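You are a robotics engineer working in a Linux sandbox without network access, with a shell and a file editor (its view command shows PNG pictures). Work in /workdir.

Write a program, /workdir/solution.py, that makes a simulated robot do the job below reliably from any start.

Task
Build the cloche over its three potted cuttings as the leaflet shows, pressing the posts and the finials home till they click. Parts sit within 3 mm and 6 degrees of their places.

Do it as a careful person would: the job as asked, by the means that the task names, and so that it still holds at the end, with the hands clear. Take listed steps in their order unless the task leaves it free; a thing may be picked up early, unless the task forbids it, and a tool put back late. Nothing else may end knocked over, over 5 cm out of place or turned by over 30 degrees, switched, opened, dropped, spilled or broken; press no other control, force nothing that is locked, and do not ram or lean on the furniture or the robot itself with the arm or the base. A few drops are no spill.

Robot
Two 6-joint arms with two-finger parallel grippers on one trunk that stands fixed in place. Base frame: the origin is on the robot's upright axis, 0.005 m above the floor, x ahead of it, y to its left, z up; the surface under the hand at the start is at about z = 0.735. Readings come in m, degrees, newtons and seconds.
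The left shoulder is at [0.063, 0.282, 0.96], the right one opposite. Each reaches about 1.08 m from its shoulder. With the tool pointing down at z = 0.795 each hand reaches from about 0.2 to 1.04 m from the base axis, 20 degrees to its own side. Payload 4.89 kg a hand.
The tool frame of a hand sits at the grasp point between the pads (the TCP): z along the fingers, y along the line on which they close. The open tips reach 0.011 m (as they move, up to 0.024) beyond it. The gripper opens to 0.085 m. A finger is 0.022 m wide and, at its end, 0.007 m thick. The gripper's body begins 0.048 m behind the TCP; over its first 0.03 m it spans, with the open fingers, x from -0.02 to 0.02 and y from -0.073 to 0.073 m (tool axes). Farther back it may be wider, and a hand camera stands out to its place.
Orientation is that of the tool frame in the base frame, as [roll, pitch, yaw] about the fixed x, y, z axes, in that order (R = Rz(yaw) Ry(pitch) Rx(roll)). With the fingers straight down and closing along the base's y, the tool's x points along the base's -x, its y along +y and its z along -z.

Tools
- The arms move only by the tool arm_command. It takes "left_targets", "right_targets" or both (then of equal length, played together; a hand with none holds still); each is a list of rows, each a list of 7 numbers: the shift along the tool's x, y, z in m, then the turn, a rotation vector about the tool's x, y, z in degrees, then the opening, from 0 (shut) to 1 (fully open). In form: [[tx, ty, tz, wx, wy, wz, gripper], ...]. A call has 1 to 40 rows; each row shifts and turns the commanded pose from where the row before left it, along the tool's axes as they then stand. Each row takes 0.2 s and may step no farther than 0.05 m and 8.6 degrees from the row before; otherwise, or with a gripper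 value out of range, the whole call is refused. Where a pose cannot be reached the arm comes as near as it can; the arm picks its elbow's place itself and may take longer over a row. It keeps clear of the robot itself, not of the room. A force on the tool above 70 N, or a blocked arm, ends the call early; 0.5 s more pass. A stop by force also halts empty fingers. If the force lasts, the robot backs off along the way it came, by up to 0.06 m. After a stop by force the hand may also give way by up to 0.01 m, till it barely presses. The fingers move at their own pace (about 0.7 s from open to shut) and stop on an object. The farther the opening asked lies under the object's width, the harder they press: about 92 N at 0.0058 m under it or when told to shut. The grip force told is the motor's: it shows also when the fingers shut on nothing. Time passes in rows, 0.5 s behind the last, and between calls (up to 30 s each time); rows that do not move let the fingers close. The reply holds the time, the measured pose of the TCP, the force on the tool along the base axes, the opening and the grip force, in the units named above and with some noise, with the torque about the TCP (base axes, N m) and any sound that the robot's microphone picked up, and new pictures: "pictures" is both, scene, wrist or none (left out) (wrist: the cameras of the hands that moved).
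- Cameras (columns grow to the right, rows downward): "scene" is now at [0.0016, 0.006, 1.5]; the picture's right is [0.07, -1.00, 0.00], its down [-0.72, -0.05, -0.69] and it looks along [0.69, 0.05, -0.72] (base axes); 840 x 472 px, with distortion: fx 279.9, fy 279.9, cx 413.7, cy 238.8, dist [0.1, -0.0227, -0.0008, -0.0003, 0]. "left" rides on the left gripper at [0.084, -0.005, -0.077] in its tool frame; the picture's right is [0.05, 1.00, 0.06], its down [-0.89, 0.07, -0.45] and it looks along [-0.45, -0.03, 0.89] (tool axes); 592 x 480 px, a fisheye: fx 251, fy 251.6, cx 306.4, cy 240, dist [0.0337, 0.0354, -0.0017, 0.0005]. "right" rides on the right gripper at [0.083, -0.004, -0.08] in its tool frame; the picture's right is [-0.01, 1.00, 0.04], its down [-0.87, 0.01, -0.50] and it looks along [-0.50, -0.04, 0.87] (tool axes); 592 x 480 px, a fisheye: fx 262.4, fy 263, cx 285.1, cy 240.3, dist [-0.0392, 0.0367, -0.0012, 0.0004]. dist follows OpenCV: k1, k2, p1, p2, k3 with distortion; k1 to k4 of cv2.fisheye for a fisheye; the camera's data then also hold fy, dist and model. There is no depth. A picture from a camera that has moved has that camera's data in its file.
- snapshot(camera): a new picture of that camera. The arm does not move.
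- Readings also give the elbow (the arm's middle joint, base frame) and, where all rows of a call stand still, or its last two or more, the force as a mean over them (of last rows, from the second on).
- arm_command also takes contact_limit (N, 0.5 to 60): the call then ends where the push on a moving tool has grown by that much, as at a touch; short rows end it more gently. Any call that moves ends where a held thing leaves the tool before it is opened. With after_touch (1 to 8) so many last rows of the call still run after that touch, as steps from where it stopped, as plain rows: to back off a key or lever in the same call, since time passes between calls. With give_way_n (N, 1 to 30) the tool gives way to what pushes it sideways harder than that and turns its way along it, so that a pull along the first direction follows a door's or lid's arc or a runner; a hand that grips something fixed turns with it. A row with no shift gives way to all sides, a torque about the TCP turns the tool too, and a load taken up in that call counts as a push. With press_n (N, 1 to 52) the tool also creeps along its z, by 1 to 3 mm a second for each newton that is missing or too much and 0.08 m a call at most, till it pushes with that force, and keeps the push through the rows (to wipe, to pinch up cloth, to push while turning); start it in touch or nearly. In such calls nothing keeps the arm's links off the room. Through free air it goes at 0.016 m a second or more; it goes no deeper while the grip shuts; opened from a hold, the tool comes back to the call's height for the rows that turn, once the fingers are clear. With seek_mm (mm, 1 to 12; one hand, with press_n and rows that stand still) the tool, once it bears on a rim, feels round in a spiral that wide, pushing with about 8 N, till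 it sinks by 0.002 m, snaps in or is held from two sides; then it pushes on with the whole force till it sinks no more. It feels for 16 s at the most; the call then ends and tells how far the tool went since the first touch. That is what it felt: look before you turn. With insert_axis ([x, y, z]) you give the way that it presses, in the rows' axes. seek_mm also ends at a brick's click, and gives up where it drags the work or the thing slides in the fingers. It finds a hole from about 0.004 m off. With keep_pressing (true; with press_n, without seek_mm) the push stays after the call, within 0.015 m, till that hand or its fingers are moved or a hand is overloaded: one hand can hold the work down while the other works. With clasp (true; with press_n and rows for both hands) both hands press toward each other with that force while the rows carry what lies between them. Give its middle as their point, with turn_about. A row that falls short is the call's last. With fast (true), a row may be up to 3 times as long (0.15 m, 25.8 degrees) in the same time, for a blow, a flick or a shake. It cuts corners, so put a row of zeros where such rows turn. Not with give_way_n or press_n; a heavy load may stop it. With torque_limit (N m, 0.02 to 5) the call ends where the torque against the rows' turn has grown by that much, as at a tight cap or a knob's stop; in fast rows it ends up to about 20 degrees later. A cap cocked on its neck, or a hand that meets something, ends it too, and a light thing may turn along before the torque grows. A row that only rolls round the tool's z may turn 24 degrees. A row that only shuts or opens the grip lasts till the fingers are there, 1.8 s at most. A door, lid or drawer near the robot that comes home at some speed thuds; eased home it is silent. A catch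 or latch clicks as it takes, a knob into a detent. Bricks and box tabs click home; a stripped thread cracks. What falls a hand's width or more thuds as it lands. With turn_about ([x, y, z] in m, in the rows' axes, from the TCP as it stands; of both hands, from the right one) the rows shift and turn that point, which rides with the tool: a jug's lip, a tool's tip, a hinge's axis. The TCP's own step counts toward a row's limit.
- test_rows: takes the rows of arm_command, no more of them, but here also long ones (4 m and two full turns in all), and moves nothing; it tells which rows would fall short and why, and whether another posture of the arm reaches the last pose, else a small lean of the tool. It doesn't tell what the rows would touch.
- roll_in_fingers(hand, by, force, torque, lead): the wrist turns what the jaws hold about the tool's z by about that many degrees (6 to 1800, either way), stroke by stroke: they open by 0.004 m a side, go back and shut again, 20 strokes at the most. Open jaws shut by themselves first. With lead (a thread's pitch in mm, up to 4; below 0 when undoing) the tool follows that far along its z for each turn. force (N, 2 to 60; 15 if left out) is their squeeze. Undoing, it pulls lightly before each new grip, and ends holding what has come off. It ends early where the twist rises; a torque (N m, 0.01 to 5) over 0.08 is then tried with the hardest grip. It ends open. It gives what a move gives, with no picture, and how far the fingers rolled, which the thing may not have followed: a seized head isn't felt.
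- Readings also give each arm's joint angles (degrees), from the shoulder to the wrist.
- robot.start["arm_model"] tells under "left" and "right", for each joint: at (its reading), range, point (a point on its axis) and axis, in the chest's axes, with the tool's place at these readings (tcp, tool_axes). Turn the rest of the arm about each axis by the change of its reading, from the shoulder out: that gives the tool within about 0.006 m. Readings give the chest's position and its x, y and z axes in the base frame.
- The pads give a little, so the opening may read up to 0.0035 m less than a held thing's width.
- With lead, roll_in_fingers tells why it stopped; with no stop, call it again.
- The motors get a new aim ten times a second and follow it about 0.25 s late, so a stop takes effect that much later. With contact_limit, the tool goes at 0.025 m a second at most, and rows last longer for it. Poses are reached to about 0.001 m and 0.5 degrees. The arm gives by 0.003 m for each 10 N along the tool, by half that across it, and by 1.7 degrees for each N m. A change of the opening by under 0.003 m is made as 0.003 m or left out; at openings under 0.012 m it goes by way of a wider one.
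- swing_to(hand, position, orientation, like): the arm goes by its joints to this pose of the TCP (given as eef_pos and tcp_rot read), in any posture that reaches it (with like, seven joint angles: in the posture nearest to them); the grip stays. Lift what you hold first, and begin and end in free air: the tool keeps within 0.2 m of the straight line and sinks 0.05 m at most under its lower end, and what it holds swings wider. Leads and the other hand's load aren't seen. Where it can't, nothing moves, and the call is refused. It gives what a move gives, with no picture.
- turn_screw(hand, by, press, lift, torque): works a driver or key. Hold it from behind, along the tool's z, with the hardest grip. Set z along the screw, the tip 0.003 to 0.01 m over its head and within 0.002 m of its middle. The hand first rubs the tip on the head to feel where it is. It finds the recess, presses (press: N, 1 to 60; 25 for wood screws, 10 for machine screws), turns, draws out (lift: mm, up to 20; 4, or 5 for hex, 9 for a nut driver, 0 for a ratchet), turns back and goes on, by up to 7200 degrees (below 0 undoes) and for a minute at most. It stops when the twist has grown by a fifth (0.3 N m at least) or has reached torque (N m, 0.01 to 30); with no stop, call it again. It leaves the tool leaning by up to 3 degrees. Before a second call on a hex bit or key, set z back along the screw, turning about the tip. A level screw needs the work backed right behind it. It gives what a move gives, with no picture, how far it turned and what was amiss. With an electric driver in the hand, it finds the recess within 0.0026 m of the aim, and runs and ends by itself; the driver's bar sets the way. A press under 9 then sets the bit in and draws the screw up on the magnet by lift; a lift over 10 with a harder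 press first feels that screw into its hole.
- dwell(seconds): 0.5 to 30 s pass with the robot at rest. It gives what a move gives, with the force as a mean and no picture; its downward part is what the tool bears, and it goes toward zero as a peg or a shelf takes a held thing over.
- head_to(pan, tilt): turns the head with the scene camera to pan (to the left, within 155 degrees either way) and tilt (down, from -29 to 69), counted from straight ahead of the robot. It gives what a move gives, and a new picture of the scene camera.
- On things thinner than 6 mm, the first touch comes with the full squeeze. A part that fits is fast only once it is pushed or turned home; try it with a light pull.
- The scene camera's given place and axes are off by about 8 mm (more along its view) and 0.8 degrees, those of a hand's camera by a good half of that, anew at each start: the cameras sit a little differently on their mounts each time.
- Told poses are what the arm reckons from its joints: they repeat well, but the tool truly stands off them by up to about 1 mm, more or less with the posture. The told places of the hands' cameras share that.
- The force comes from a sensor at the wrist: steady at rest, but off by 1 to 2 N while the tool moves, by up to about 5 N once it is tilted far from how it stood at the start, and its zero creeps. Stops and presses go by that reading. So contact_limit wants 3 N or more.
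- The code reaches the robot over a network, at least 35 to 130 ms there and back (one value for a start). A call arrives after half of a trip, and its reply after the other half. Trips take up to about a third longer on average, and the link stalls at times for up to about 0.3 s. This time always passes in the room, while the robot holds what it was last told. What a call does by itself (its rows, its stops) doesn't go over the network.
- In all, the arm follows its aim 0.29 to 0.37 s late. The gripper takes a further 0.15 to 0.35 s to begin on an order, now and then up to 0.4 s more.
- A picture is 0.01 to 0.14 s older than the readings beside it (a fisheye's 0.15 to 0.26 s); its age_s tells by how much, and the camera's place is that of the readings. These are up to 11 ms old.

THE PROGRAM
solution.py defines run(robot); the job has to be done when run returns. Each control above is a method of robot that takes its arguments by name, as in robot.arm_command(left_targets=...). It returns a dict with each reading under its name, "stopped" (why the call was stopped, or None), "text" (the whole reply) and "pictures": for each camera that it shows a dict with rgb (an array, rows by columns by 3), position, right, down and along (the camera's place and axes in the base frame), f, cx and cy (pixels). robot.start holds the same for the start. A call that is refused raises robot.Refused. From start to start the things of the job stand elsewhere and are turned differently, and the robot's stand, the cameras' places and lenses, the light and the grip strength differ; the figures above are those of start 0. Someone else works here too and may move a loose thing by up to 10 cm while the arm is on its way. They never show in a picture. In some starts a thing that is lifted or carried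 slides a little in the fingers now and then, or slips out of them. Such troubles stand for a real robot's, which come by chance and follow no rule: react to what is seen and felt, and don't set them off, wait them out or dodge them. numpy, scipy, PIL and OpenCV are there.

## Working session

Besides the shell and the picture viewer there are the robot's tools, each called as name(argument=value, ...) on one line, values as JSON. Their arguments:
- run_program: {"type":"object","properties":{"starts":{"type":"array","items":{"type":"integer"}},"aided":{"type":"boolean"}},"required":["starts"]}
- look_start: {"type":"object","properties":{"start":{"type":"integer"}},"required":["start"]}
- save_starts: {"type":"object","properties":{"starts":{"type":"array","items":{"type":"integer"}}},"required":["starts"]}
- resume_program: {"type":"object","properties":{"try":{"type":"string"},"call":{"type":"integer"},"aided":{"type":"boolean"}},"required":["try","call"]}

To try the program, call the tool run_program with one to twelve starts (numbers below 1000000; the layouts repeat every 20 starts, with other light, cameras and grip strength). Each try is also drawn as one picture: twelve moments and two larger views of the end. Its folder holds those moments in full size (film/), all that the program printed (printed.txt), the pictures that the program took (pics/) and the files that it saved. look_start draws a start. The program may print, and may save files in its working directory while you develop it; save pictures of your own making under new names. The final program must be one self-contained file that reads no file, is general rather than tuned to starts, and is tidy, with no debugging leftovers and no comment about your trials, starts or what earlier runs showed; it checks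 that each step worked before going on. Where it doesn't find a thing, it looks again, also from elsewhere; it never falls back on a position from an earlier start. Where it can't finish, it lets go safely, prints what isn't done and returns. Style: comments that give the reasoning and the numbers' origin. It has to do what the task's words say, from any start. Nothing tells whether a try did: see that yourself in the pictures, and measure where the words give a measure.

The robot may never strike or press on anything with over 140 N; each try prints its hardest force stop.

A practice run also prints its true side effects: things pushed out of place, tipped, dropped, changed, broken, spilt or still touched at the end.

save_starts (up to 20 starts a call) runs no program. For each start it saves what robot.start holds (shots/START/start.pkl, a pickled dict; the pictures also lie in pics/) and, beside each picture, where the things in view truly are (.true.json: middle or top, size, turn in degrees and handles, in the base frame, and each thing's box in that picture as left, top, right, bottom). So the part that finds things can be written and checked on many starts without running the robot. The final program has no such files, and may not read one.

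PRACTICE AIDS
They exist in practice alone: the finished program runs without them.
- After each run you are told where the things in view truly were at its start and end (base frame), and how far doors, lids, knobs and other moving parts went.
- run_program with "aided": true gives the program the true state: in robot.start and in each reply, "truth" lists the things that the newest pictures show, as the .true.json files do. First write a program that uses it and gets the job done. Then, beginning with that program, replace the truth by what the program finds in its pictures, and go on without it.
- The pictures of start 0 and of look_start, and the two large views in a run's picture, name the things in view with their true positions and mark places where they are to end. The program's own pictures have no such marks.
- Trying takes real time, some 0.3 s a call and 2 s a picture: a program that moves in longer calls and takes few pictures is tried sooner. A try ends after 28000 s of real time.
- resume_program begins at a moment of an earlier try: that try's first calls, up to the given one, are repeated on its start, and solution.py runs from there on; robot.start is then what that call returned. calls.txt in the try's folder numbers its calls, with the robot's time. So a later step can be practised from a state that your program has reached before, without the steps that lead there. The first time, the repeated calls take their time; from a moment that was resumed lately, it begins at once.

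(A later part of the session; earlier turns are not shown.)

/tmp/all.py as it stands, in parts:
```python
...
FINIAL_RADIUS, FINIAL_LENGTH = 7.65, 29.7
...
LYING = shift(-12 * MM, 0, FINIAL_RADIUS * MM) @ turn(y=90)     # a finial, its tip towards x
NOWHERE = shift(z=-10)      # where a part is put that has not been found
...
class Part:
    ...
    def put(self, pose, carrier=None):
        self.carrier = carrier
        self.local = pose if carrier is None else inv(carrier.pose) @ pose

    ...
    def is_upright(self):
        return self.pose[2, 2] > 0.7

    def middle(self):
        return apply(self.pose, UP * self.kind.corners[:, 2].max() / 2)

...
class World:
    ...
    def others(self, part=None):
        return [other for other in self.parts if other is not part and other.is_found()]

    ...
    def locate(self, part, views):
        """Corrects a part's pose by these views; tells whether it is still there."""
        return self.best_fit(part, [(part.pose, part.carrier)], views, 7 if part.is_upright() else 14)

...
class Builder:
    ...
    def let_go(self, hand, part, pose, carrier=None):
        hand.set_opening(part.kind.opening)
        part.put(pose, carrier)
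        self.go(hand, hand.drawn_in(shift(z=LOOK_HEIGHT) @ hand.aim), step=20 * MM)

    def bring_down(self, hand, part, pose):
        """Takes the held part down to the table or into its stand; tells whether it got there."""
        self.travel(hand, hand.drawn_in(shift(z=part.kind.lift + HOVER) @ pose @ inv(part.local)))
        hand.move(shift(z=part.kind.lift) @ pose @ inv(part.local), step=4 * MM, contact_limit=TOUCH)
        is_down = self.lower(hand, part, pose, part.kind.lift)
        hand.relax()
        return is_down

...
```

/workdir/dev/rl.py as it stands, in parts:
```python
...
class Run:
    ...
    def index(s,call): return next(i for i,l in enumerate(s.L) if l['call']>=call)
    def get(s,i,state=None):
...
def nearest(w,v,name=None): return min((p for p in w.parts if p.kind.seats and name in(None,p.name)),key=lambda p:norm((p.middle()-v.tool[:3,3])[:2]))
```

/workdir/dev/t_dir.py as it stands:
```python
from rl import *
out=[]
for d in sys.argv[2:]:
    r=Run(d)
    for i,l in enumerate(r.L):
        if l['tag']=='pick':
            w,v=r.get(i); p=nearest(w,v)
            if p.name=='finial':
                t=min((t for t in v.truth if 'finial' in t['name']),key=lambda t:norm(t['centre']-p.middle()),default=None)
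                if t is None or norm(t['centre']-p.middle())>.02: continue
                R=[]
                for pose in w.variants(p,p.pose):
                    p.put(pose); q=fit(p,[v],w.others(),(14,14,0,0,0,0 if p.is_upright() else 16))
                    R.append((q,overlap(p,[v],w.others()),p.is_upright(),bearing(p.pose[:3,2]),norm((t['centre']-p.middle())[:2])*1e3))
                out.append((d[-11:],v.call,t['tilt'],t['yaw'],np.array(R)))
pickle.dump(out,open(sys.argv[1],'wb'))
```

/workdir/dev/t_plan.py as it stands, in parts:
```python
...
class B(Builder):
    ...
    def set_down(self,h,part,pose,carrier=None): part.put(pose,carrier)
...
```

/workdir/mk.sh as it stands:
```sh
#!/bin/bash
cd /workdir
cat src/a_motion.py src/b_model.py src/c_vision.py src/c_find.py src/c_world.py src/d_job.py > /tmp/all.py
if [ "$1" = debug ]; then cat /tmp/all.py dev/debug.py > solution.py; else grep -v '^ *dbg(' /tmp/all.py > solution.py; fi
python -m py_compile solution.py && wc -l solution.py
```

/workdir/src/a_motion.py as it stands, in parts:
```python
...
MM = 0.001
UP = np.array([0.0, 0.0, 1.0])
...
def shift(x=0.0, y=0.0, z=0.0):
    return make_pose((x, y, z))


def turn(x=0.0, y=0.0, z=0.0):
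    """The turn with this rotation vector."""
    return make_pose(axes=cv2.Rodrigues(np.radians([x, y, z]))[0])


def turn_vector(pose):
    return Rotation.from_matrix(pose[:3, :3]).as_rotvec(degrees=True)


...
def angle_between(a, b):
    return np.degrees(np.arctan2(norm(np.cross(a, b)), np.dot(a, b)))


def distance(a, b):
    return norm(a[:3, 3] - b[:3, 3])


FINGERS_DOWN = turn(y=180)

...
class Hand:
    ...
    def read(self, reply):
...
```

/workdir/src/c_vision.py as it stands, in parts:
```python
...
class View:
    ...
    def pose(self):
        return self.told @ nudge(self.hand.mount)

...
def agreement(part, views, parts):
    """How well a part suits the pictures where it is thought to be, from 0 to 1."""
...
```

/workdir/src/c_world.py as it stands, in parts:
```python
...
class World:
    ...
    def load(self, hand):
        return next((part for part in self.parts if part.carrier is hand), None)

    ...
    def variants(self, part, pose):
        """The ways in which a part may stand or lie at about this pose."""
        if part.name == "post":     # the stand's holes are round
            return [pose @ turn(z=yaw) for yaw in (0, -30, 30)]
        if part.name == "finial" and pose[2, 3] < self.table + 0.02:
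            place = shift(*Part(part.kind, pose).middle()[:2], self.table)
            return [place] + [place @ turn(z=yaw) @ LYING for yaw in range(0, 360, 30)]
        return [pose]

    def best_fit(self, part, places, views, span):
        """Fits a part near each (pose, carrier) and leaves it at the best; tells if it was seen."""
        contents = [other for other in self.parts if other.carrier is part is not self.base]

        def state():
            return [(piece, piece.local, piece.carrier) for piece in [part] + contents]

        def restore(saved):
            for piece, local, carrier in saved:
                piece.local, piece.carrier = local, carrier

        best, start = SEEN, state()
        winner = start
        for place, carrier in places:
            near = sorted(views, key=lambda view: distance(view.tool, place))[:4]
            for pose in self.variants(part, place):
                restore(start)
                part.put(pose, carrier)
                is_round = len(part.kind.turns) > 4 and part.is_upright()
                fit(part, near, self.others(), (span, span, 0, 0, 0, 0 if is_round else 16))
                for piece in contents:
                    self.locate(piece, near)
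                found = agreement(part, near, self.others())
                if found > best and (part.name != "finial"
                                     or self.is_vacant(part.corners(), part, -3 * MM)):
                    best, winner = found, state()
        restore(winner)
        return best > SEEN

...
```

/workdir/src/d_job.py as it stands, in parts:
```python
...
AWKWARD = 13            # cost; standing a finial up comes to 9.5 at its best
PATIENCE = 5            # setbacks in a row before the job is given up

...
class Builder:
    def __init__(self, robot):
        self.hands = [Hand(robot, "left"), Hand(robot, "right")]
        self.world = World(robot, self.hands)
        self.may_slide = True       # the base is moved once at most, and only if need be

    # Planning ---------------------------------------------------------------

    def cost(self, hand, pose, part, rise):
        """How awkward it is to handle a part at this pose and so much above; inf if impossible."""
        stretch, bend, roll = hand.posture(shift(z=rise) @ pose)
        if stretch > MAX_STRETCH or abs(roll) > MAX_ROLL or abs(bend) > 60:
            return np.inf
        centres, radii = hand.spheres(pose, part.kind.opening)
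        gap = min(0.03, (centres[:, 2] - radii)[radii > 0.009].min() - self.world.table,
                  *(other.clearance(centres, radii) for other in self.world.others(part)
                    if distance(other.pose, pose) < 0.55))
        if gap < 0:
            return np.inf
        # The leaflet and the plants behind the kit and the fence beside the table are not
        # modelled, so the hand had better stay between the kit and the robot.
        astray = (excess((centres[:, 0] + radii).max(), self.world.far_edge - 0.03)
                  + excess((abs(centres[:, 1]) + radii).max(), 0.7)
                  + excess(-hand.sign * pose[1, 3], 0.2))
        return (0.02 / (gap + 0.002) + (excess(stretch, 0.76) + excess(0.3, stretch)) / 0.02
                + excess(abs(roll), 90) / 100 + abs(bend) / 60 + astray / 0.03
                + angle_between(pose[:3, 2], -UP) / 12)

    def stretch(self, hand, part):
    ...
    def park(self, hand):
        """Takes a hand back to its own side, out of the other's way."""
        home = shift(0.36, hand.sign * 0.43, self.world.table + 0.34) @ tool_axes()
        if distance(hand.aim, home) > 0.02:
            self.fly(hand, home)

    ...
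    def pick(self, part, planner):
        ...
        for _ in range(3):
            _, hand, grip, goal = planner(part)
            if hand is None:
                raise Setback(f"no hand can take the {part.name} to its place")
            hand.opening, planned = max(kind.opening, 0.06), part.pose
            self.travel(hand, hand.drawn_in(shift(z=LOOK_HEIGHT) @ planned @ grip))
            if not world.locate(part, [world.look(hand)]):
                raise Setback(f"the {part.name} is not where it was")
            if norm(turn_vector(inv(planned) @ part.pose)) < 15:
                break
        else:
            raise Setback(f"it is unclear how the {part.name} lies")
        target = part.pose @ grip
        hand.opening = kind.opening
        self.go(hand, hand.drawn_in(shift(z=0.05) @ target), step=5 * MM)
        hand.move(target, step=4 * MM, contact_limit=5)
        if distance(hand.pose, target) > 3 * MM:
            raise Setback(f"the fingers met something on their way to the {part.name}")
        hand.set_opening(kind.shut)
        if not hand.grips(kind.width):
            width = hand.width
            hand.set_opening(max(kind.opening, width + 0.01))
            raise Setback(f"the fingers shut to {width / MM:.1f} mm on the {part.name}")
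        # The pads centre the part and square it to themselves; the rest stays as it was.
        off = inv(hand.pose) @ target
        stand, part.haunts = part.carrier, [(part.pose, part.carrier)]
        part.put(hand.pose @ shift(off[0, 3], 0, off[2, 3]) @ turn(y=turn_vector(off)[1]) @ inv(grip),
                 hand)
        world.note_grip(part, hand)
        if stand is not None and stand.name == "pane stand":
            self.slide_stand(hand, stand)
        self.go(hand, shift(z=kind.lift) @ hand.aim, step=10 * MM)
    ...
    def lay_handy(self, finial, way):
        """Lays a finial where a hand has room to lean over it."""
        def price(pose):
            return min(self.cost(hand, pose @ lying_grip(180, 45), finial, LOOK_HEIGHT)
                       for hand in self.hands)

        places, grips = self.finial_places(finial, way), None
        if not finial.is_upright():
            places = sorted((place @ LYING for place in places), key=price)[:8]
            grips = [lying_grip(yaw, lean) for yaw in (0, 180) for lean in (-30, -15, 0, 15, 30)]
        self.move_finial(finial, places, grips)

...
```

View /tmp/m.png

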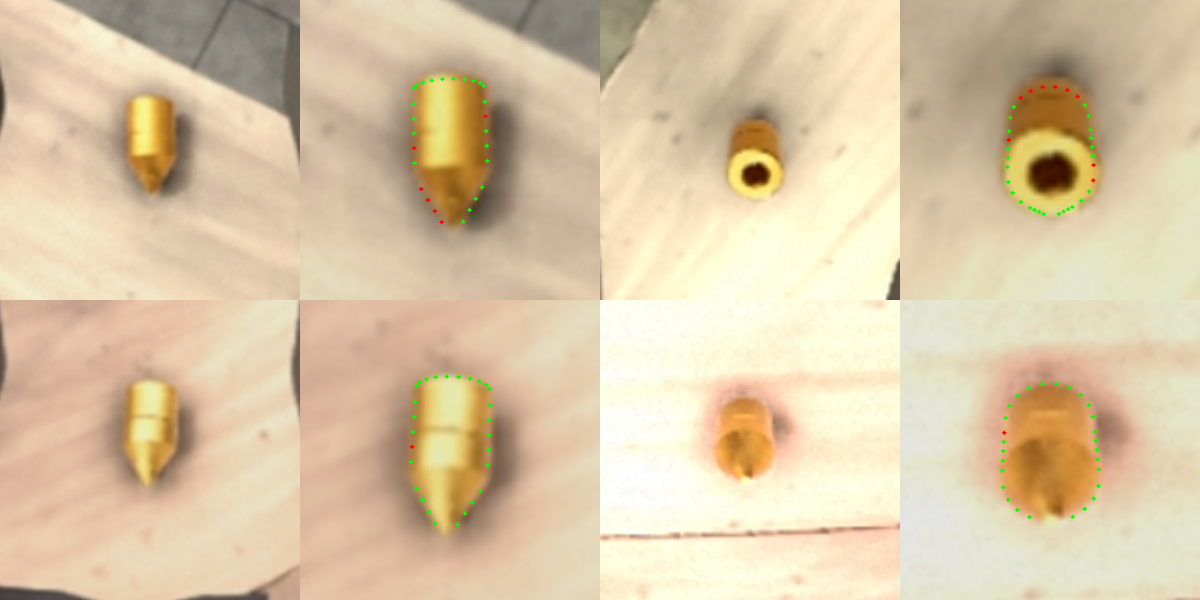

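```bash
cd /workdir && export OMP_NUM_THREADS=1 && python - <<'E'
p='src/c_world.py'; s=open(p).read()
s=s.replace('''            return [place] + [place @ turn(z=yaw) @ LYING for yaw in range(0, 360, 30)]
''','''            on_tip = place @ shift(z=FINIAL_LENGTH * MM * self.scale) @ turn(x=180)
            return [place, on_tip] + [place @ turn(z=yaw) @ LYING for yaw in range(0, 360, 30)]
''')
s=s.replace("is_round = len(part.kind.turns) > 4 and part.is_upright()","is_round = len(part.kind.turns) > 4 and abs(pose[2, 2]) > 0.7")
open(p,'w').write(s)
p='src/d_job.py'; s=open(p).read()
s=s.replace("for lean in (-30, -15, 0, 15, 30)]","for lean in range(-45, 31, 15)]")
s=s.replace('''        self.may_slide = True       # the base is moved once at most, and only if need be
''','''        self.may_slide = True       # the base is moved once at most, and only if need be
        self.failures = []          # (hand, pose) of the grips that did not work
''')
s=s.replace('''        if gap < 0:
            return np.inf
''','''        # The other hand is parked; its open fingers and the room kept round them take 0.12 m.
        if gap < 0 or (radii - hand.sign * centres[:, 1]).max() > PARK_Y - 0.12:
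            return np.inf
        failed = sum(other is hand and distance(tried, pose) < 0.02
                     and norm(turn_vector(inv(tried) @ pose)) < 40 for other, tried in self.failures)
''')
s=s.replace('''                + angle_between(pose[:3, 2], -UP) / 12)
''','''                + angle_between(pose[:3, 2], -UP) / 12 + 2 * failed ** 2)
''')
s=s.replace('''PATIENCE = 5 ''','''PARK_X, PARK_Y = 0.28, 0.55     # where the idle hand waits, on its own side
PATIENCE = 5 ''')
s=s.replace("home = shift(0.36, hand.sign * 0.43,","home = shift(PARK_X, hand.sign * PARK_Y,")
s=s.replace('''        target = part.pose @ grip
        hand.opening = kind.opening
''','''        target = part.pose @ grip
        self.failures.append((hand, target))    # until it has worked
        hand.opening = kind.opening
''')
s=s.replace('''        # The pads centre the part and square it''','''        self.failures.pop()
        # The pads centre the part and square it''')
s=s.replace('''            if norm(turn_vector(inv(planned) @ part.pose)) < 15:
                break
''','''            # Of the ways round that look the same, the part keeps the one that was planned with.
            part.local = part.local @ min(kind.turns, key=lambda way: turn_between(planned, part.pose @ way))
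            if turn_between(planned, part.pose) < 15:
                break
''')
import re
s=re.sub(r"norm\(turn_vector\(inv\(([\w.]+)\) @ ([\w.]+)\)\)",r"turn_between(\1, \2)",s)
open(p,'w').write(s)
p='src/a_motion.py'; s=open(p).read()
s=re.sub(r"norm\(turn_vector\(inv\(([\w.]+)\) @ ([\w.]+)\)\)",r"turn_between(\1, \2)",s)
s=s.replace('''FINGERS_DOWN = ''','''def turn_between(a, b):
    return norm(turn_vector(inv(a) @ b))


FINGERS_DOWN = ''',1)
open(p,'w').write(s)
E
grep -n turn_between src/*.py; ./mk.sh debug; cd dev; sed -i 's/0 if p.is_upright() else 16/0 if abs(pose[2,2])>.7 else 16/; s/,p.is_upright(),bearing/,round(p.pose[2,2]),bearing/' t_dir.py;  R=$(ls -d ../runs/01[4579]_start*); (python t_dir.py /tmp/a.pkl $(echo "$R" | awk 'NR%2==0') & python t_dir.py /tmp/b.pkl $(echo "$R" | awk 'NR%2==1'); wait); cat > t_dirsum.py <<'E'
import pickle,numpy as np
O=pickle.load(open('/tmp/a.pkl','rb'))+pickle.load(open('/tmp/b.pkl','rb'))
bad=[];M=[];S=[]
for d,c,tilt,yaw,R in O:
    s=R[:,0]; b=s.argmax()
    other=(R[:,2]!=R[b,2])|((R[:,2]==0)&(abs((R[:,3]-R[b,3]+180)%360-180)>25))
    M.append(s[b]-s[other].max()); S.append(s[b])
    if R[b,4]>2.5 or round(np.cos(np.radians(tilt)))!=R[b,2] or s[b]<.66 or M[-1]<.05 or tilt>150: bad.append((d,c,tilt,R[b].round(2).tolist(),R[:2,:2].round(2).tolist()))
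print(len(bad),np.sort(M)[:10].round(2),np.sort(S)[:6].round(2),np.median(S)); print(*bad,sep='\n')
E
python t_dirsum.py; python - <<'E'
import glob,json,collections
C=collections.Counter()
for d in glob.glob('/workdir/shots/*'):
    seen=set()
    for f in glob.glob(d+'/**/*.true.json',recursive=True):
        j=json.load(open(f)); j=j if isinstance(j,list) else j.get('things',[])
        for t in j: seen.add((t['name'],t.get('tilt'),tuple(t['centre'])))
    for n,t,c in seen: C[n,t]+=1
print(len(glob.glob('/workdir/shots/*')),C)
E
```

```text
src/a_motion.py:64:def turn_between(a, b):
src/a_motion.py:181:            worst = max(turn_between(a, b) for a, b in zip(poses, poses[1:]))
src/a_motion.py:212:        return distance(pose, self.pose) < 2 * MM and turn_between(pose, self.pose) < 1
src/d_job.py:45:                     and turn_between(tried, pose) < 40 for other, tried in self.failures)
src/d_job.py:107:        if norm(way[0] - way[-1]) > 0.015 or turn_between(hand.aim, goal) > 10:
src/d_job.py:186:            part.local = part.local @ min(kind.turns, key=lambda way: turn_between(planned, part.pose @ way))
src/d_job.py:187:            if turn_between(planned, part.pose) < 15:
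1688 solution.py
5 [0.05 0.06 0.06 0.07 0.08 0.09 0.09 0.09 0.1  0.1 ] [0.56 0.68 0.71 0.72 0.72 0.72] 0.8297444778836175
('/014_start9', 354, 90, [0.56, 0.66, -1.0, -90.0, 4.1], [[0.3, 0.23], [0.56, 0.66]])
('/014_start0', 388, 90, [0.82, 0.9, 0.0, -10.51, 1.66], [[0.67, 0.76], [0.19, 0.19]])
('/014_start0', 427, 180, [0.88, 0.93, -1.0, -90.0, 0.48], [[0.74, 0.85], [0.88, 0.93]])
('017_start25', 334, 90, [0.73, 0.72, 0.0, -27.37, 3.85], [[0.49, 0.51], [0.52, 0.58]])
('017_start25', 400, 0, [0.82, 0.87, 1.0, 0.0, 2.65], [[0.82, 0.87], [0.34, 0.38]])
40 Counter({('grooved post', 0): 160, ('potted coleus cutting', 0): 120, ('short acrylic pane', 0): 80, ('long acrylic pane', 0): 80, ('brass finial', 90): 80, ('cloche top frame', 0): 40, ('cloche roof', 0): 40, ('cloche base', 0): 40})
```

```bash
cd /workdir/dev && export OMP_NUM_THREADS=1 && python - <<'E'
from rl import *
r=Run('014_start9'); w,v=r.get(r.index(354))
for p in w.parts:
    if p.name=='finial': print(p.middle()*1e3)
p=nearest(w,v,'finial')
for q in w.parts:
    if q.name=='finial' and q is not p: q.put(NOWHERE)
print(w.locate(p,[v]),agreement(p,[v],w.others()),p.pose[:3,2])
E
cat t_plan.py
```

```text
[ 573.28 -428.76  753.56]
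[ 573.24 -428.78  753.56]
True 0.8730885594062218 [0.91 0.41 0.  ]
import sys,json,glob,pickle,types,time
exec(open('/tmp/all.py').read()); dbg=lambda *a:None
np.set_printoptions(precision=2, suppress=True, linewidth=200)
NAMES = {'cloche base': 'base', 'potted coleus cutting': 'pot', 'short acrylic pane': 'short pane', 'long acrylic pane': 'long pane', 'cloche top frame': 'frame', 'cloche roof': 'roof', 'grooved post': 'post', 'brass finial': 'finial'}
def tpose(t,flip):
    c = t['centre']
    if t['tilt'] > 45: return shift(*c) @ turn(z=t['yaw']+180*flip) @ turn(y=90) @ shift(z=-t['size'][2] / 2)
    return shift(c[0], c[1], t['foot_top_z'][0]) @ turn(z=t['yaw'])
class B(Builder):
    def pick(self,part,planner):
        c,h,g,goal=planner(part)
        if h is None: O.append('FAIL:'+part.name+str(np.array([min(h.posture(part.pose@g)[0] for g in part.kind.grips) for h in self.hands]).round(3).tolist())); raise GiveUp()
        O.append('%s%s%.0f'%(part.name[0] if part.name!='post' else 'P',h.side[0].upper(),c)); part.haunts=[1]; part.carrier=h; return h,goal
    def set_down(self,h,part,pose,carrier=None): part.put(pose,carrier)
    def install(self,part):
        base=self.world.base
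        try: h,goal=self.pick(part,self.plan_seat)
        except GiveUp: goal=base.pose@self.free_seats(part.kind)[0]
        part.put(goal,base)
        if part.name=='post':
            w=self.base_way()
            if len(w)>1: O.append(str(np.r_[(w[-1]-base.pose)[:2,3]*100,turn_vector(w[-1]@inv(base.pose))[2]].round())+'!'*len(self.crowding(w,.04))); base.put(w[-1]); self.may_slide=False
    def survey(self): pass
def setup(s):
    st=pickle.load(open(f'/workdir/shots/{s}/start.pkl','rb'))
    J=json.load(open(glob.glob(f'/workdir/shots/{s}/**/*scene*.true.json',recursive=True)[0])); J=J if isinstance(J,list) else next(v for v in J.values() if isinstance(v,list))
    b=B(types.SimpleNamespace(start=st)); w=b.world; t=next(t for t in J if t['name']=='cloche base')
    w.table=t['foot_top_z'][0]; w.unpack((t['size'][0]+t['size'][1])/.347); w.parts=[Part(w.kit[NAMES[t['name']]],tpose(t,s>19)) for t in J]; w.base=next(p for p in w.parts if p.name=='base')
    for n, k, d in (('post', 'post stand', 0), ('pane', 'pane stand', 90)):
        Q=[p for p in w.parts if p.name.endswith(n)]; P = np.array([p.pose[:3, 3] for p in Q])
        w.parts.append(Part(w.kit[k], shift(*P.mean(0)[:2], w.table) @ turn(z=d + bearing(P[-1] - P[0]))))
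        for p in Q: p.put(p.pose,w.parts[-1])
    w.mark_out(); return b
if __name__=='__main__':
  for s in eval(sys.argv[1]):
    b=setup(s); O=[]; t0=time.time()
    try: b.build()
    except GiveUp: pass
    print(s,len(b.world.parts),*O,'%.0fs'%(time.time()-t0),flush=True)
```

```bash
cd /workdir && ./mk.sh debug
```

```text
1688 solution.py
```

```bash
cd /workdir/dev && export OMP_NUM_THREADS=1 && python - <<'E'
s=open('t_plan.py').read()
s=s.replace("    def set_down(self,h,part,pose,carrier=None): part.put(pose,carrier)\n","    def let_go(self,h,part,pose,carrier=None): part.put(pose,carrier)\n    def bring_down(self,*a): return True\n")
open('t_plan.py','w').write(s)
E
(timeout 550 python t_plan.py 'range(0,20)' > /tmp/p1 2>&1 & timeout 550 python t_plan.py 'range(20,40)' > /tmp/p2 2>&1; wait); cat /tmp/p1 /tmp/p2 | cut -c1-170
```

```text
0 18 pL2 pR4 pL4 PL1 PL1 PL2 PL1 sL5 sL4 lL4 lL1 fR2 rR5 fR10 fR3 fR2 fR10 fL3 13s
1 18 pL2 pR2 pL4 fR1 PL1 PL2 PL1 PL1 sL5 sL2 lL3 lL1 fR2 rR1 fR10 fR3 fR9 fR3 10s
2 18 pL2 pL2 pR2 PL1 PL1 PL1 PL1 sL4 sL4 lL3 lL1 fR2 rR2 fR11 fR3 fR10 fR3 10s
3 18 pL2 pL2 pR2 PL2 PL1 PL4 PL4 sL4 sL4 lL3 lL4 fR2 rR3 fL11 fL3 fR12 fL3 10s
4 18 pL2 pR2 pR4 PL1 [ -9.  -4. -12.] PL1 PR3 PL3 sR6 sR7 lR3 lR2 fR2 rL4 fR10 fR3 fR10 fR3 10s
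5 18 pL2 pL2 pL4 PL2 PL1 PL2 PL1 sL4 sL2 lL3 lL1 fL2 rR2 fR10 fR2 fR10 fL2 11s
6 18 pL2 pL2 pR2 PL1 PL1 PL2 PL1 sL4 sL4 lL4 lL1 fR2 rR1 fR12 fR3 fR10 fR3 9s
7 18 pL2 pL3 pL5 PR1 PL1 PL1 PL1 sL4 sL4 lL3 lL4 fR2 rR2 fR10 fR2 fR10 fR2 9s
8 18 pL2 pL2 pR2 fL4 PL1 PL1 PL2 PL1 sL4 sL4 lL3 lL2 fR2 rR1 fR10 fR3 fL11 fL3 9s
9 18 pR2 pR3 pR3 PL1 [-12.   0. -24.] PL2 PL2 PR1 sL4 sL6 lL4 lL4 fR2 rR1 fR10 fR3 fR10 fR3 18s
10 18 pL2 pR2 pL2 PL1 [-6.  2.  0.] PR2 PL2 PL3 sL4 sL5 lL3 lL3 fR2 rR1 fR10 fR2 fR10 fL3 10s
11 18 pL2 pL2 pL3 PL1 PL2 PL1 PL1 sR5 sL4 lL4 lL2 fL2 rL1 fR10 fL3 fR10 fR3 11s
12 18 pL2 pL2 pL5 PL1 PL2 PL1 PL1 sL4 sL5 lL4 lL1 fR2 rR1 fR11 fR3 fR12 fR3 10s
13 18 pL2 pL2 pL2 fL5 PL2 [-5.  0. 12.] PL1 PL2 PL1 sR4 sR5 lR3 lR3 fR2 rL1 fL11 fL3 fR13 fL3 9s
14 18 pL2 pL2 pL8 fL1 PL1 [-6.  2.  0.] PL1 PL1 PL1 sL4 sL4 lL4 lL2 fR2 rR2 fR10 fR3 fR10 fL3 9s
15 18 pR2 pR3 pL8 PR1 [-11.  -4. -12.] PL1 PL3 PR5 sR4 sR5 lR3 lR3 fR2 rL3 fR11 fR3 fR10 fR3 9s
16 18 pL2 pL2 pR5 PL2 [-6. -2.  0.] PL1 PL1 PL2 sL4 sL5 lL6 lL9 fR2 rR3 fR10 fR3 fR10 fL4 9s
17 18 pL2 pL2 pL3 PL2 PL2 PL2 PL2 sL4 sL5 lL5 lL4 fR2 rR1 fR9 fR3 fR10 fR3 9s
18 18 pR2 pL2 pL2 PL1 [-8.  2.  0.] PL1 PL2 PL2 sL4 sL4 lL3 lL2 fR2 rR2 fR10 fR3 fR10 fL4 10s
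19 18 pL2 pL4 pR8 PL2 [-8.  0. -0.] PL2 PL2 PL1 sR4 sR10 lR7 FAIL:long pane[0.963, 0.827] fL2 rL1 fR10 fL3 fL10 fL3 20s
20 18 pL2 pR4 pL4 PL1 PL1 PL2 PL1 sL5 sL4 lL4 lL1 fR2 rR5 fR10 fR3 fR9 fL3 10s
21 18 pL2 pR2 pL4 fR1 PL1 PL2 PL1 PL1 sL5 sL2 lL3 lL1 fR2 rR1 fR10 fR3 fR10 fR3 10s
22 18 pL2 pL2 pR2 PL1 PL1 PL1 PL1 sL4 sL4 lL3 lL1 fR2 rR2 fR10 fR3 fR10 fR3 10s
23 18 pL2 pL2 pR2 PL2 PL1 PL4 PL4 sL4 sL4 lL3 lL4 fR2 rR3 fR10 fL3 fR10 fR3 12s
24 18 pL2 pR2 pR4 PL1 [ -9.  -4. -12.] PL1 PR3 PL3 sR6 sR7 lR3 lR2 fR2 rL4 fR12 fR3 fR10 fR3 10s
25 18 pL2 pL2 pL4 PL2 PL1 PL2 PL1 sL4 sL2 lL3 lL1 fL2 rR2 fR10 fR2 fR10 fL2 11s
26 18 pL2 pL2 pR2 PL1 PL1 PL2 PL1 sL4 sL4 lL4 lL1 fR2 rR1 fR9 fR3 fR10 fR3 9s
27 18 pL2 pL3 pL5 PR1 PL1 PL1 PL1 sL4 sL4 lL3 lL4 fR2 rR2 fR10 fR2 fR10 fR2 9s
28 18 pL2 pL2 pR2 fL4 PL1 PL1 PL2 PL1 sL4 sL4 lL3 lL2 fR2 rR1 fR10 fR3 fL11 fL3 8s
29 18 pR2 pR3 pR3 PL1 [-12.   0. -24.] PL2 PL2 PR1 sL4 sL6 lL4 lL4 fR2 rR1 fR10 fR3 fR10 fR3 18s
30 18 pL2 pR2 pL2 PL1 [-6.  2.  0.] PR2 PL2 PL3 sL4 sL5 lL3 lL3 fR2 rR1 fR11 fR2 fR10 fL3 10s
31 18 pL2 pL2 pL3 PL1 PL2 PL1 PL1 sR5 sL4 lL4 lL2 fL2 rL1 fR10 fL3 fR10 fR3 11s
32 18 pL2 pL2 pL5 PL1 PL2 PL1 PL1 sL4 sL5 lL4 lL1 fR2 rR1 fR10 fR3 fR9 fR3 12s
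33 18 pL2 pL2 pL2 fL4 PL2 [-5.  0. 12.] PL1 PL2 PL1 sR4 sR5 lR3 lR3 fR2 rL1 fL11 fL3 fR10 fL3 10s
34 18 pL2 pL2 pL8 fR1 PL1 [-7.  0.  0.] PL1 PL1 PL2 sL4 sL4 lL4 lL2 fR2 rR2 fR11 fR3 fR10 fL3 9s
35 18 pR2 pR3 pL8 PR1 [-12.  -4.   0.] PL1 PL2 PR5 sR4 sR5 lR3 lR3 fR2 rL3 fR10 fR3 fR10 fR3 10s
36 18 pL2 pL2 pR5 PL2 [-6. -2.  0.] PL1 PL1 PL2 sL4 sL5 lL6 lL9 fR2 rR2 fR10 fR3 fR10 fL4 9s
37 18 pL2 pL2 pL3 PL2 PL2 PL2 PL2 sL4 sL4 lL5 lL4 fR2 rR1 fR12 fR3 fR10 fR3 9s
38 18 pR2 pL2 pL2 PL1 [-8.  2.  0.] PL1 PL2 PL2 sL4 sL2 lL3 lL2 fR2 rR2 fR10 fR3 fR10 fL4 10s
39 18 pL2 pL4 pR8 PL2 [-8.  0. -0.] PL2 PL2 PL1 sR4 sR10 lR7 FAIL:long pane[0.963, 0.827] fL2 rL1 fR10 fR3 fR10 fL3 20s
```

run_program(starts=[23,51,53,61,62,64,66,68], aided=true)

```text
start 23: the program ran to its end; ended at 880 s after 460 calls; force stops 0; side effects: none; picture: runs/021_start23/film.png
truly, at the start (base frame, m): cloche base middle [0.702, 0.115, 0.749], turned -87.0 degrees; potted coleus cutting middle [0.513, 0.02, 0.779], turned -155.0 degrees; potted coleus cutting middle [0.485, 0.122, 0.779], turned -5.0 degrees; potted coleus cutting middle [0.491, -0.345, 0.779], turned 63.0 degrees; short acrylic pane middle [0.562, 0.32, 0.797], turned 118.0 degrees; short acrylic pane middle [0.593, 0.337, 0.797], turned 118.0 degrees; long acrylic pane middle [0.624, 0.354, 0.797], turned 118.0 degrees; long acrylic pane middle [0.655, 0.37, 0.797], turned 118.0 degrees; cloche top frame middle [0.535, -0.168, 0.743], turned -92.0 degrees; cloche roof middle [0.706, -0.213, 0.776], turned -106.0 degrees; grooved post middle [0.419, 0.384, 0.81], turned -47.0 degrees; grooved post middle [0.429, 0.336, 0.81], turned -134.0 degrees; grooved post middle [0.439, 0.288, 0.81], turned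 82.0 degrees; grooved post middle [0.449, 0.24, 0.81], turned -116.0 degrees; brass finial middle [0.437, -0.21, 0.744], turned -108.0 degrees; brass finial middle [0.587, -0.323, 0.744], turned -16.0 degrees
truly, at the end (base frame, m): cloche base middle [0.703, 0.116, 0.749], turned -87.0 degrees; potted coleus cutting middle [0.7, 0.166, 0.787], turned 111.0 degrees; potted coleus cutting middle [0.702, 0.116, 0.787], turned 73.0 degrees; potted coleus cutting middle [0.704, 0.066, 0.787], turned 36.0 degrees; short acrylic pane middle [0.708, 0.028, 0.814], turned -177.0 degrees; short acrylic pane middle [0.699, 0.204, 0.814], turned -177.0 degrees; long acrylic pane middle [0.761, 0.119, 0.814], turned 93.0 degrees; long acrylic pane middle [0.644, 0.113, 0.814], turned 93.0 degrees; cloche top frame middle [0.702, 0.116, 0.876], turned 93.0 degrees; cloche roof middle [0.702, 0.117, 0.916], turned -87.0 degrees; grooved post middle [0.757, 0.207, 0.813], turned 3.0 degrees; grooved post middle [0.766, 0.031, 0.813], turned -177.0 degrees; grooved post middle [0.639, 0.2, 0.813], turned 3.0 degrees; grooved post middle [0.649, 0.024, 0.813], turned -87.0 degrees; brass finial middle [0.706, 0.038, 0.951], turned -86.0 degrees; brass finial middle [0.698, 0.195, 0.951], turned 98.0 degrees
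Setback: the left arm was stopped: stopped in row 5 (left hand): the held thing left the tool; the commanded pose is now the measured one.
The cloche is built.

start 51: the program ran to its end; ended at 825 s after 437 calls; force stops 0; side effects: none; picture: runs/021_start51/film.png
truly, at the start (base frame, m): cloche base middle [0.584, 0.264, 0.758], turned -83.0 degrees; potted coleus cutting middle [0.453, 0.273, 0.787], turned 153.0 degrees; potted coleus cutting middle [0.766, 0.118, 0.787], turned -9.0 degrees; potted coleus cutting middle [0.482, 0.207, 0.787], turned 28.0 degrees; short acrylic pane middle [0.796, -0.039, 0.803], turned 14.0 degrees; short acrylic pane middle [0.788, -0.006, 0.803], turned -166.0 degrees; long acrylic pane middle [0.785, 0.028, 0.803], turned -166.0 degrees; long acrylic pane middle [0.772, 0.059, 0.803], turned -166.0 degrees; cloche top frame middle [0.61, 0.016, 0.752], turned 87.0 degrees; cloche roof middle [0.662, 0.478, 0.783], turned -111.0 degrees; grooved post middle [0.435, 0.554, 0.816], turned -150.0 degrees; grooved post middle [0.446, 0.509, 0.816], turned -176.0 degrees; grooved post middle [0.458, 0.463, 0.816], turned 63.0 degrees; grooved post middle [0.469, 0.418, 0.816], turned -81.0 degrees; brass finial middle [0.679, -0.131, 0.753], turned 76.0 degrees; brass finial middle [0.63, -0.18, 0.753], turned 42.0 degrees
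truly, at the end (base frame, m): cloche base middle [0.583, 0.264, 0.758], turned -83.0 degrees; potted coleus cutting middle [0.589, 0.216, 0.794], turned -107.0 degrees; potted coleus cutting middle [0.577, 0.313, 0.794], turned 133.0 degrees; potted coleus cutting middle [0.584, 0.265, 0.794], turned -56.0 degrees; short acrylic pane middle [0.572, 0.347, 0.82], turned 7.0 degrees; short acrylic pane middle [0.594, 0.181, 0.82], turned -173.0 degrees; long acrylic pane middle [0.527, 0.256, 0.82], turned 97.0 degrees; long acrylic pane middle [0.638, 0.27, 0.82], turned 97.0 degrees; cloche top frame middle [0.583, 0.263, 0.879], turned 97.0 degrees; cloche roof middle [0.581, 0.263, 0.917], turned 97.0 degrees; grooved post middle [0.629, 0.354, 0.819], turned 97.0 degrees; grooved post middle [0.538, 0.174, 0.819], turned 97.0 degrees; grooved post middle [0.649, 0.187, 0.819], turned 7.0 degrees; grooved post middle [0.517, 0.341, 0.819], turned -173.0 degrees; brass finial middle [0.572, 0.337, 0.95], turned 96.0 degrees; brass finial middle [0.59, 0.189, 0.95], turned -81.0 degrees
The cloche is built.

start 53: the program ran to its end; ended at 1037 s after 533 calls; force stops 0; side effects: none; picture: runs/021_start53/film.png
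truly, at the start (base frame, m): cloche base middle [0.701, 0.086, 0.748], turned -99.0 degrees; potted coleus cutting middle [0.571, 0.164, 0.778], turned 20.0 degrees; potted coleus cutting middle [0.58, 0.053, 0.778], turned -93.0 degrees; potted coleus cutting middle [0.839, 0.129, 0.778], turned -85.0 degrees; short acrylic pane middle [0.752, -0.216, 0.795], turned 104.0 degrees; short acrylic pane middle [0.786, -0.207, 0.795], turned 104.0 degrees; long acrylic pane middle [0.819, -0.199, 0.795], turned 104.0 degrees; long acrylic pane middle [0.853, -0.191, 0.795], turned 104.0 degrees; cloche top frame middle [0.618, -0.144, 0.743], turned -85.0 degrees; cloche roof middle [0.828, 0.307, 0.775], turned -120.0 degrees; grooved post middle [0.611, 0.427, 0.809], turned -23.0 degrees; grooved post middle [0.621, 0.38, 0.809], turned -20.0 degrees; grooved post middle [0.631, 0.333, 0.809], turned -121.0 degrees; grooved post middle [0.641, 0.286, 0.809], turned 145.0 degrees; brass finial middle [0.547, -0.019, 0.744], turned 20.0 degrees; brass finial middle [0.791, -0.363, 0.744], turned 33.0 degrees
truly, at the end (base frame, m): cloche base middle [0.65, 0.087, 0.748], turned -87.0 degrees; potted coleus cutting middle [0.654, 0.038, 0.786], turned -4.0 degrees; potted coleus cutting middle [0.651, 0.088, 0.786], turned 0.0 degrees; potted coleus cutting middle [0.648, 0.137, 0.786], turned 24.0 degrees; short acrylic pane middle [0.656, 0.001, 0.813], turned -176.0 degrees; short acrylic pane middle [0.646, 0.173, 0.813], turned -177.0 degrees; long acrylic pane middle [0.593, 0.084, 0.813], turned -87.0 degrees; long acrylic pane middle [0.708, 0.09, 0.813], turned -86.0 degrees; cloche top frame middle [0.651, 0.086, 0.873], turned -87.0 degrees; cloche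 roof middle [0.652, 0.086, 0.912], turned 93.0 degrees; grooved post middle [0.598, -0.003, 0.812], turned -87.0 degrees; grooved post middle [0.588, 0.17, 0.812], turned -87.0 degrees; grooved post middle [0.713, 0.004, 0.812], turned 93.0 degrees; grooved post middle [0.703, 0.176, 0.812], turned 93.0 degrees; brass finial middle [0.656, 0.009, 0.946], turned -153.0 degrees; brass finial middle [0.647, 0.162, 0.946], turned 68.0 degrees
Setback: the right arm was stopped: stopped in row 7 (right hand): the held thing left the tool; the commanded pose is now the measured one.
Setback: the finial is not where it was.
The cloche is built.

start 61: the program ran to its end; ended at 827 s after 446 calls; force stops 0; side effects: none; picture: runs/021_start61/film.png
truly, at the start (base frame, m): cloche base middle [0.64, 0.061, 0.742], turned -74.0 degrees; potted coleus cutting middle [0.509, 0.057, 0.771], turned 30.0 degrees; potted coleus cutting middle [0.832, 0.034, 0.771], turned 126.0 degrees; potted coleus cutting middle [0.688, -0.358, 0.771], turned -86.0 degrees; short acrylic pane middle [0.602, 0.304, 0.787], turned -76.0 degrees; short acrylic pane middle [0.634, 0.312, 0.787], turned 104.0 degrees; long acrylic pane middle [0.666, 0.32, 0.787], turned 104.0 degrees; long acrylic pane middle [0.699, 0.328, 0.787], turned 104.0 degrees; cloche top frame middle [0.581, -0.207, 0.737], turned -102.0 degrees; cloche roof middle [0.792, -0.191, 0.768], turned -173.0 degrees; grooved post middle [0.519, 0.365, 0.8], turned -102.0 degrees; grooved post middle [0.516, 0.319, 0.8], turned 134.0 degrees; grooved post middle [0.513, 0.273, 0.8], turned -68.0 degrees; grooved post middle [0.51, 0.227, 0.8], turned -151.0 degrees; brass finial middle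 [0.579, -0.37, 0.738], turned 144.0 degrees; brass finial middle [0.529, -0.045, 0.738], turned -60.0 degrees
truly, at the end (base frame, m): cloche base middle [0.64, 0.061, 0.742], turned -74.0 degrees; potted coleus cutting middle [0.654, 0.015, 0.779], turned -74.0 degrees; potted coleus cutting middle [0.627, 0.108, 0.779], turned 8.0 degrees; potted coleus cutting middle [0.64, 0.061, 0.779], turned 20.0 degrees; short acrylic pane middle [0.663, -0.019, 0.804], turned 16.0 degrees; short acrylic pane middle [0.617, 0.142, 0.804], turned -164.0 degrees; long acrylic pane middle [0.693, 0.077, 0.804], turned 106.0 degrees; long acrylic pane middle [0.586, 0.046, 0.804], turned 106.0 degrees; cloche top frame middle [0.64, 0.062, 0.863], turned -74.0 degrees; cloche roof middle [0.641, 0.062, 0.9], turned -74.0 degrees; grooved post middle [0.563, 0.126, 0.803], turned -164.0 degrees; grooved post middle [0.67, 0.157, 0.803], turned 105.0 degrees; grooved post middle [0.61, -0.034, 0.803], turned 16.0 degrees; grooved post middle [0.716, -0.003, 0.803], turned -164.0 degrees; brass finial middle [0.62, 0.133, 0.934], turned -80.0 degrees; brass finial middle [0.662, -0.009, 0.934], turned 130.0 degrees
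The cloche is built.

start 62: the program ran to its end; ended at 940 s after 472 calls; force stops 0; side effects: none; picture: runs/021_start62/film.png
truly, at the start (base frame, m): cloche base middle [0.69, 0.075, 0.746], turned -70.0 degrees; potted coleus cutting middle [0.527, 0.167, 0.777], turned 39.0 degrees; potted coleus cutting middle [0.815, 0.054, 0.777], turned -98.0 degrees; potted coleus cutting middle [0.517, 0.091, 0.777], turned -38.0 degrees; short acrylic pane middle [0.667, 0.284, 0.794], turned 109.0 degrees; short acrylic pane middle [0.7, 0.296, 0.794], turned 109.0 degrees; long acrylic pane middle [0.733, 0.307, 0.794], turned 109.0 degrees; long acrylic pane middle [0.766, 0.318, 0.794], turned 109.0 degrees; cloche top frame middle [0.643, -0.184, 0.74], turned -81.0 degrees; cloche roof middle [0.84, -0.139, 0.773], turned -95.0 degrees; grooved post middle [0.509, 0.387, 0.807], turned 41.0 degrees; grooved post middle [0.51, 0.339, 0.807], turned -1.0 degrees; grooved post middle [0.512, 0.29, 0.807], turned -85.0 degrees; grooved post middle [0.513, 0.242, 0.807], turned -47.0 degrees; brass finial middle [0.784, -0.329, 0.741], turned -61.0 degrees; brass finial middle [0.633, -0.393, 0.741], turned 85.0 degrees
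truly, at the end (base frame, m): cloche base middle [0.69, 0.073, 0.746], turned -70.0 degrees; potted coleus cutting middle [0.69, 0.074, 0.784], turned 74.0 degrees; potted coleus cutting middle [0.674, 0.121, 0.784], turned -139.0 degrees; potted coleus cutting middle [0.708, 0.025, 0.784], turned 162.0 degrees; short acrylic pane middle [0.66, 0.155, 0.811], turned -160.0 degrees; short acrylic pane middle [0.72, -0.009, 0.811], turned -160.0 degrees; long acrylic pane middle [0.745, 0.093, 0.811], turned 110.0 degrees; long acrylic pane middle [0.635, 0.054, 0.811], turned 110.0 degrees; cloche top frame middle [0.69, 0.073, 0.872], turned -70.0 degrees; cloche roof middle [0.689, 0.073, 0.912], turned -69.0 degrees; grooved post middle [0.715, 0.175, 0.81], turned 20.0 degrees; grooved post middle [0.775, 0.011, 0.81], turned -70.0 degrees; grooved post middle [0.606, 0.135, 0.81], turned -70.0 degrees; grooved post middle [0.666, -0.029, 0.81], turned -70.0 degrees; brass finial middle [0.662, 0.146, 0.947], turned 156.0 degrees; brass finial middle [0.716, 0.0, 0.947], turned 156.0 degrees
Setback: the left arm was stopped: stopped in row 4 (left hand): the held thing left the tool; the commanded pose is now the measured one.
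The cloche is built.

start 64: the program ran to its end; ended at 852 s after 452 calls; force stops 0; side effects: none; picture: runs/021_start64/film.png
truly, at the start (base frame, m): cloche base middle [0.823, -0.025, 0.745], turned 10.0 degrees; potted coleus cutting middle [0.648, 0.059, 0.775], turned -119.0 degrees; potted coleus cutting middle [0.617, -0.034, 0.775], turned -80.0 degrees; potted coleus cutting middle [0.609, -0.09, 0.775], turned 45.0 degrees; short acrylic pane middle [0.929, -0.38, 0.792], turned -103.0 degrees; short acrylic pane middle [0.895, -0.372, 0.792], turned -103.0 degrees; long acrylic pane middle [0.862, -0.364, 0.792], turned -103.0 degrees; long acrylic pane middle [0.829, -0.356, 0.792], turned -103.0 degrees; cloche top frame middle [0.7, -0.271, 0.74], turned -106.0 degrees; cloche roof middle [0.891, 0.193, 0.771], turned 88.0 degrees; grooved post middle [0.632, 0.298, 0.805], turned 114.0 degrees; grooved post middle [0.65, 0.254, 0.805], turned 32.0 degrees; grooved post middle [0.667, 0.21, 0.805], turned 131.0 degrees; grooved post middle [0.685, 0.166, 0.805], turned 80.0 degrees; brass finial middle [0.636, -0.495, 0.74], turned 88.0 degrees; brass finial middle [0.715, -0.429, 0.74], turned -80.0 degrees
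truly, at the end (base frame, m): cloche base middle [0.738, -0.064, 0.745], turned -3.0 degrees; potted coleus cutting middle [0.69, -0.061, 0.783], turned -122.0 degrees; potted coleus cutting middle [0.787, -0.066, 0.783], turned -113.0 degrees; potted coleus cutting middle [0.739, -0.063, 0.783], turned -47.0 degrees; short acrylic pane middle [0.823, -0.068, 0.809], turned -92.0 degrees; short acrylic pane middle [0.653, -0.06, 0.809], turned -93.0 degrees; long acrylic pane middle [0.741, -0.007, 0.809], turned 177.0 degrees; long acrylic pane middle [0.735, -0.12, 0.809], turned 177.0 degrees; cloche top frame middle [0.738, -0.064, 0.869], turned 177.0 degrees; cloche roof middle [0.737, -0.064, 0.907], turned 177.0 degrees; grooved post middle [0.656, -0.003, 0.808], turned 177.0 degrees; grooved post middle [0.65, -0.116, 0.808], turned -3.0 degrees; grooved post middle [0.826, -0.011, 0.808], turned -3.0 degrees; grooved post middle [0.82, -0.125, 0.808], turned -3.0 degrees; brass finial middle [0.813, -0.067, 0.941], turned -2.0 degrees; brass finial middle [0.661, -0.06, 0.941], turned -3.0 degrees
The cloche is built.

start 66: the program ran to its end; ended at 849 s after 469 calls; force stops 0; side effects: none; picture: runs/021_start66/film.png
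truly, at the start (base frame, m): cloche base middle [0.635, 0.025, 0.754], turned -75.0 degrees; potted coleus cutting middle [0.495, 0.114, 0.783], turned 47.0 degrees; potted coleus cutting middle [0.487, -0.03, 0.783], turned -75.0 degrees; potted coleus cutting middle [0.762, -0.122, 0.783], turned -23.0 degrees; short acrylic pane middle [0.602, 0.253, 0.8], turned 106.0 degrees; short acrylic pane middle [0.634, 0.262, 0.8], turned 106.0 degrees; long acrylic pane middle [0.667, 0.271, 0.8], turned 106.0 degrees; long acrylic pane middle [0.699, 0.28, 0.8], turned 106.0 degrees; cloche top frame middle [0.564, -0.253, 0.749], turned -82.0 degrees; cloche roof middle [0.793, -0.247, 0.78], turned -177.0 degrees; grooved post middle [0.48, 0.363, 0.813], turned 145.0 degrees; grooved post middle [0.501, 0.321, 0.813], turned 135.0 degrees; grooved post middle [0.521, 0.279, 0.813], turned -73.0 degrees; grooved post middle [0.542, 0.237, 0.813], turned 10.0 degrees; brass finial middle [0.69, -0.468, 0.75], turned -19.0 degrees; brass finial middle [0.609, -0.393, 0.75], turned -108.0 degrees
truly, at the end (base frame, m): cloche base middle [0.635, 0.026, 0.754], turned -75.0 degrees; potted coleus cutting middle [0.623, 0.073, 0.791], turned 17.0 degrees; potted coleus cutting middle [0.647, -0.02, 0.791], turned -120.0 degrees; potted coleus cutting middle [0.635, 0.026, 0.791], turned 82.0 degrees; short acrylic pane middle [0.614, 0.107, 0.817], turned -165.0 degrees; short acrylic pane middle [0.657, -0.055, 0.817], turned -165.0 degrees; long acrylic pane middle [0.689, 0.041, 0.817], turned 105.0 degrees; long acrylic pane middle [0.582, 0.011, 0.817], turned 105.0 degrees; cloche top frame middle [0.635, 0.026, 0.875], turned -75.0 degrees; cloche roof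 middle [0.635, 0.024, 0.913], turned -75.0 degrees; grooved post middle [0.667, 0.122, 0.816], turned 105.0 degrees; grooved post middle [0.711, -0.04, 0.816], turned -165.0 degrees; grooved post middle [0.603, -0.069, 0.816], turned 15.0 degrees; grooved post middle [0.56, 0.093, 0.816], turned 105.0 degrees; brass finial middle [0.654, -0.048, 0.947], turned -73.0 degrees; brass finial middle [0.615, 0.096, 0.947], turned 49.0 degrees
Setback: the fingers shut to 0.0 mm on the finial.
The cloche is built.

start 68: the program ran to its end; ended at 856 s after 450 calls; force stops 0; side effects: none; picture: runs/021_start68/film.png
truly, at the start (base frame, m): cloche base middle [0.703, 0.064, 0.762], turned -95.0 degrees; potted coleus cutting middle [0.71, 0.484, 0.792], turned -76.0 degrees; potted coleus cutting middle [0.567, 0.004, 0.792], turned -133.0 degrees; potted coleus cutting middle [0.583, -0.35, 0.792], turned -106.0 degrees; short acrylic pane middle [0.716, 0.3, 0.809], turned 71.0 degrees; short acrylic pane middle [0.749, 0.288, 0.809], turned 71.0 degrees; long acrylic pane middle [0.781, 0.277, 0.809], turned 71.0 degrees; long acrylic pane middle [0.814, 0.265, 0.809], turned 71.0 degrees; cloche top frame middle [0.599, -0.197, 0.756], turned -104.0 degrees; cloche roof middle [0.776, -0.264, 0.788], turned 44.0 degrees; grooved post middle [0.603, 0.365, 0.823], turned -137.0 degrees; grooved post middle [0.601, 0.317, 0.823], turned 125.0 degrees; grooved post middle [0.599, 0.268, 0.823], turned 178.0 degrees; grooved post middle [0.596, 0.22, 0.823], turned 55.0 degrees; brass finial middle [0.519, -0.327, 0.757], turned 80.0 degrees; brass finial middle [0.843, 0.031, 0.757], turned -163.0 degrees
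truly, at the end (base frame, m): cloche base middle [0.703, 0.064, 0.762], turned -95.0 degrees; potted coleus cutting middle [0.707, 0.113, 0.8], turned -171.0 degrees; potted coleus cutting middle [0.702, 0.064, 0.8], turned 132.0 degrees; potted coleus cutting middle [0.699, 0.014, 0.8], turned 143.0 degrees; short acrylic pane middle [0.694, -0.022, 0.827], turned -5.0 degrees; short acrylic pane middle [0.71, 0.151, 0.827], turned -4.0 degrees; long acrylic pane middle [0.761, 0.059, 0.827], turned -95.0 degrees; long acrylic pane middle [0.645, 0.068, 0.827], turned -95.0 degrees; cloche top frame middle [0.703, 0.064, 0.888], turned -95.0 degrees; cloche roof middle [0.703, 0.063, 0.927], turned 85.0 degrees; grooved post middle [0.768, 0.146, 0.826], turned 85.0 degrees; grooved post middle [0.753, -0.028, 0.826], turned 85.0 degrees; grooved post middle [0.652, 0.156, 0.826], turned 85.0 degrees; grooved post middle [0.637, -0.018, 0.826], turned 85.0 degrees; brass finial middle [0.71, 0.14, 0.962], turned -34.0 degrees; brass finial middle [0.696, -0.014, 0.962], turned -85.0 degrees
The cloche is built.
```

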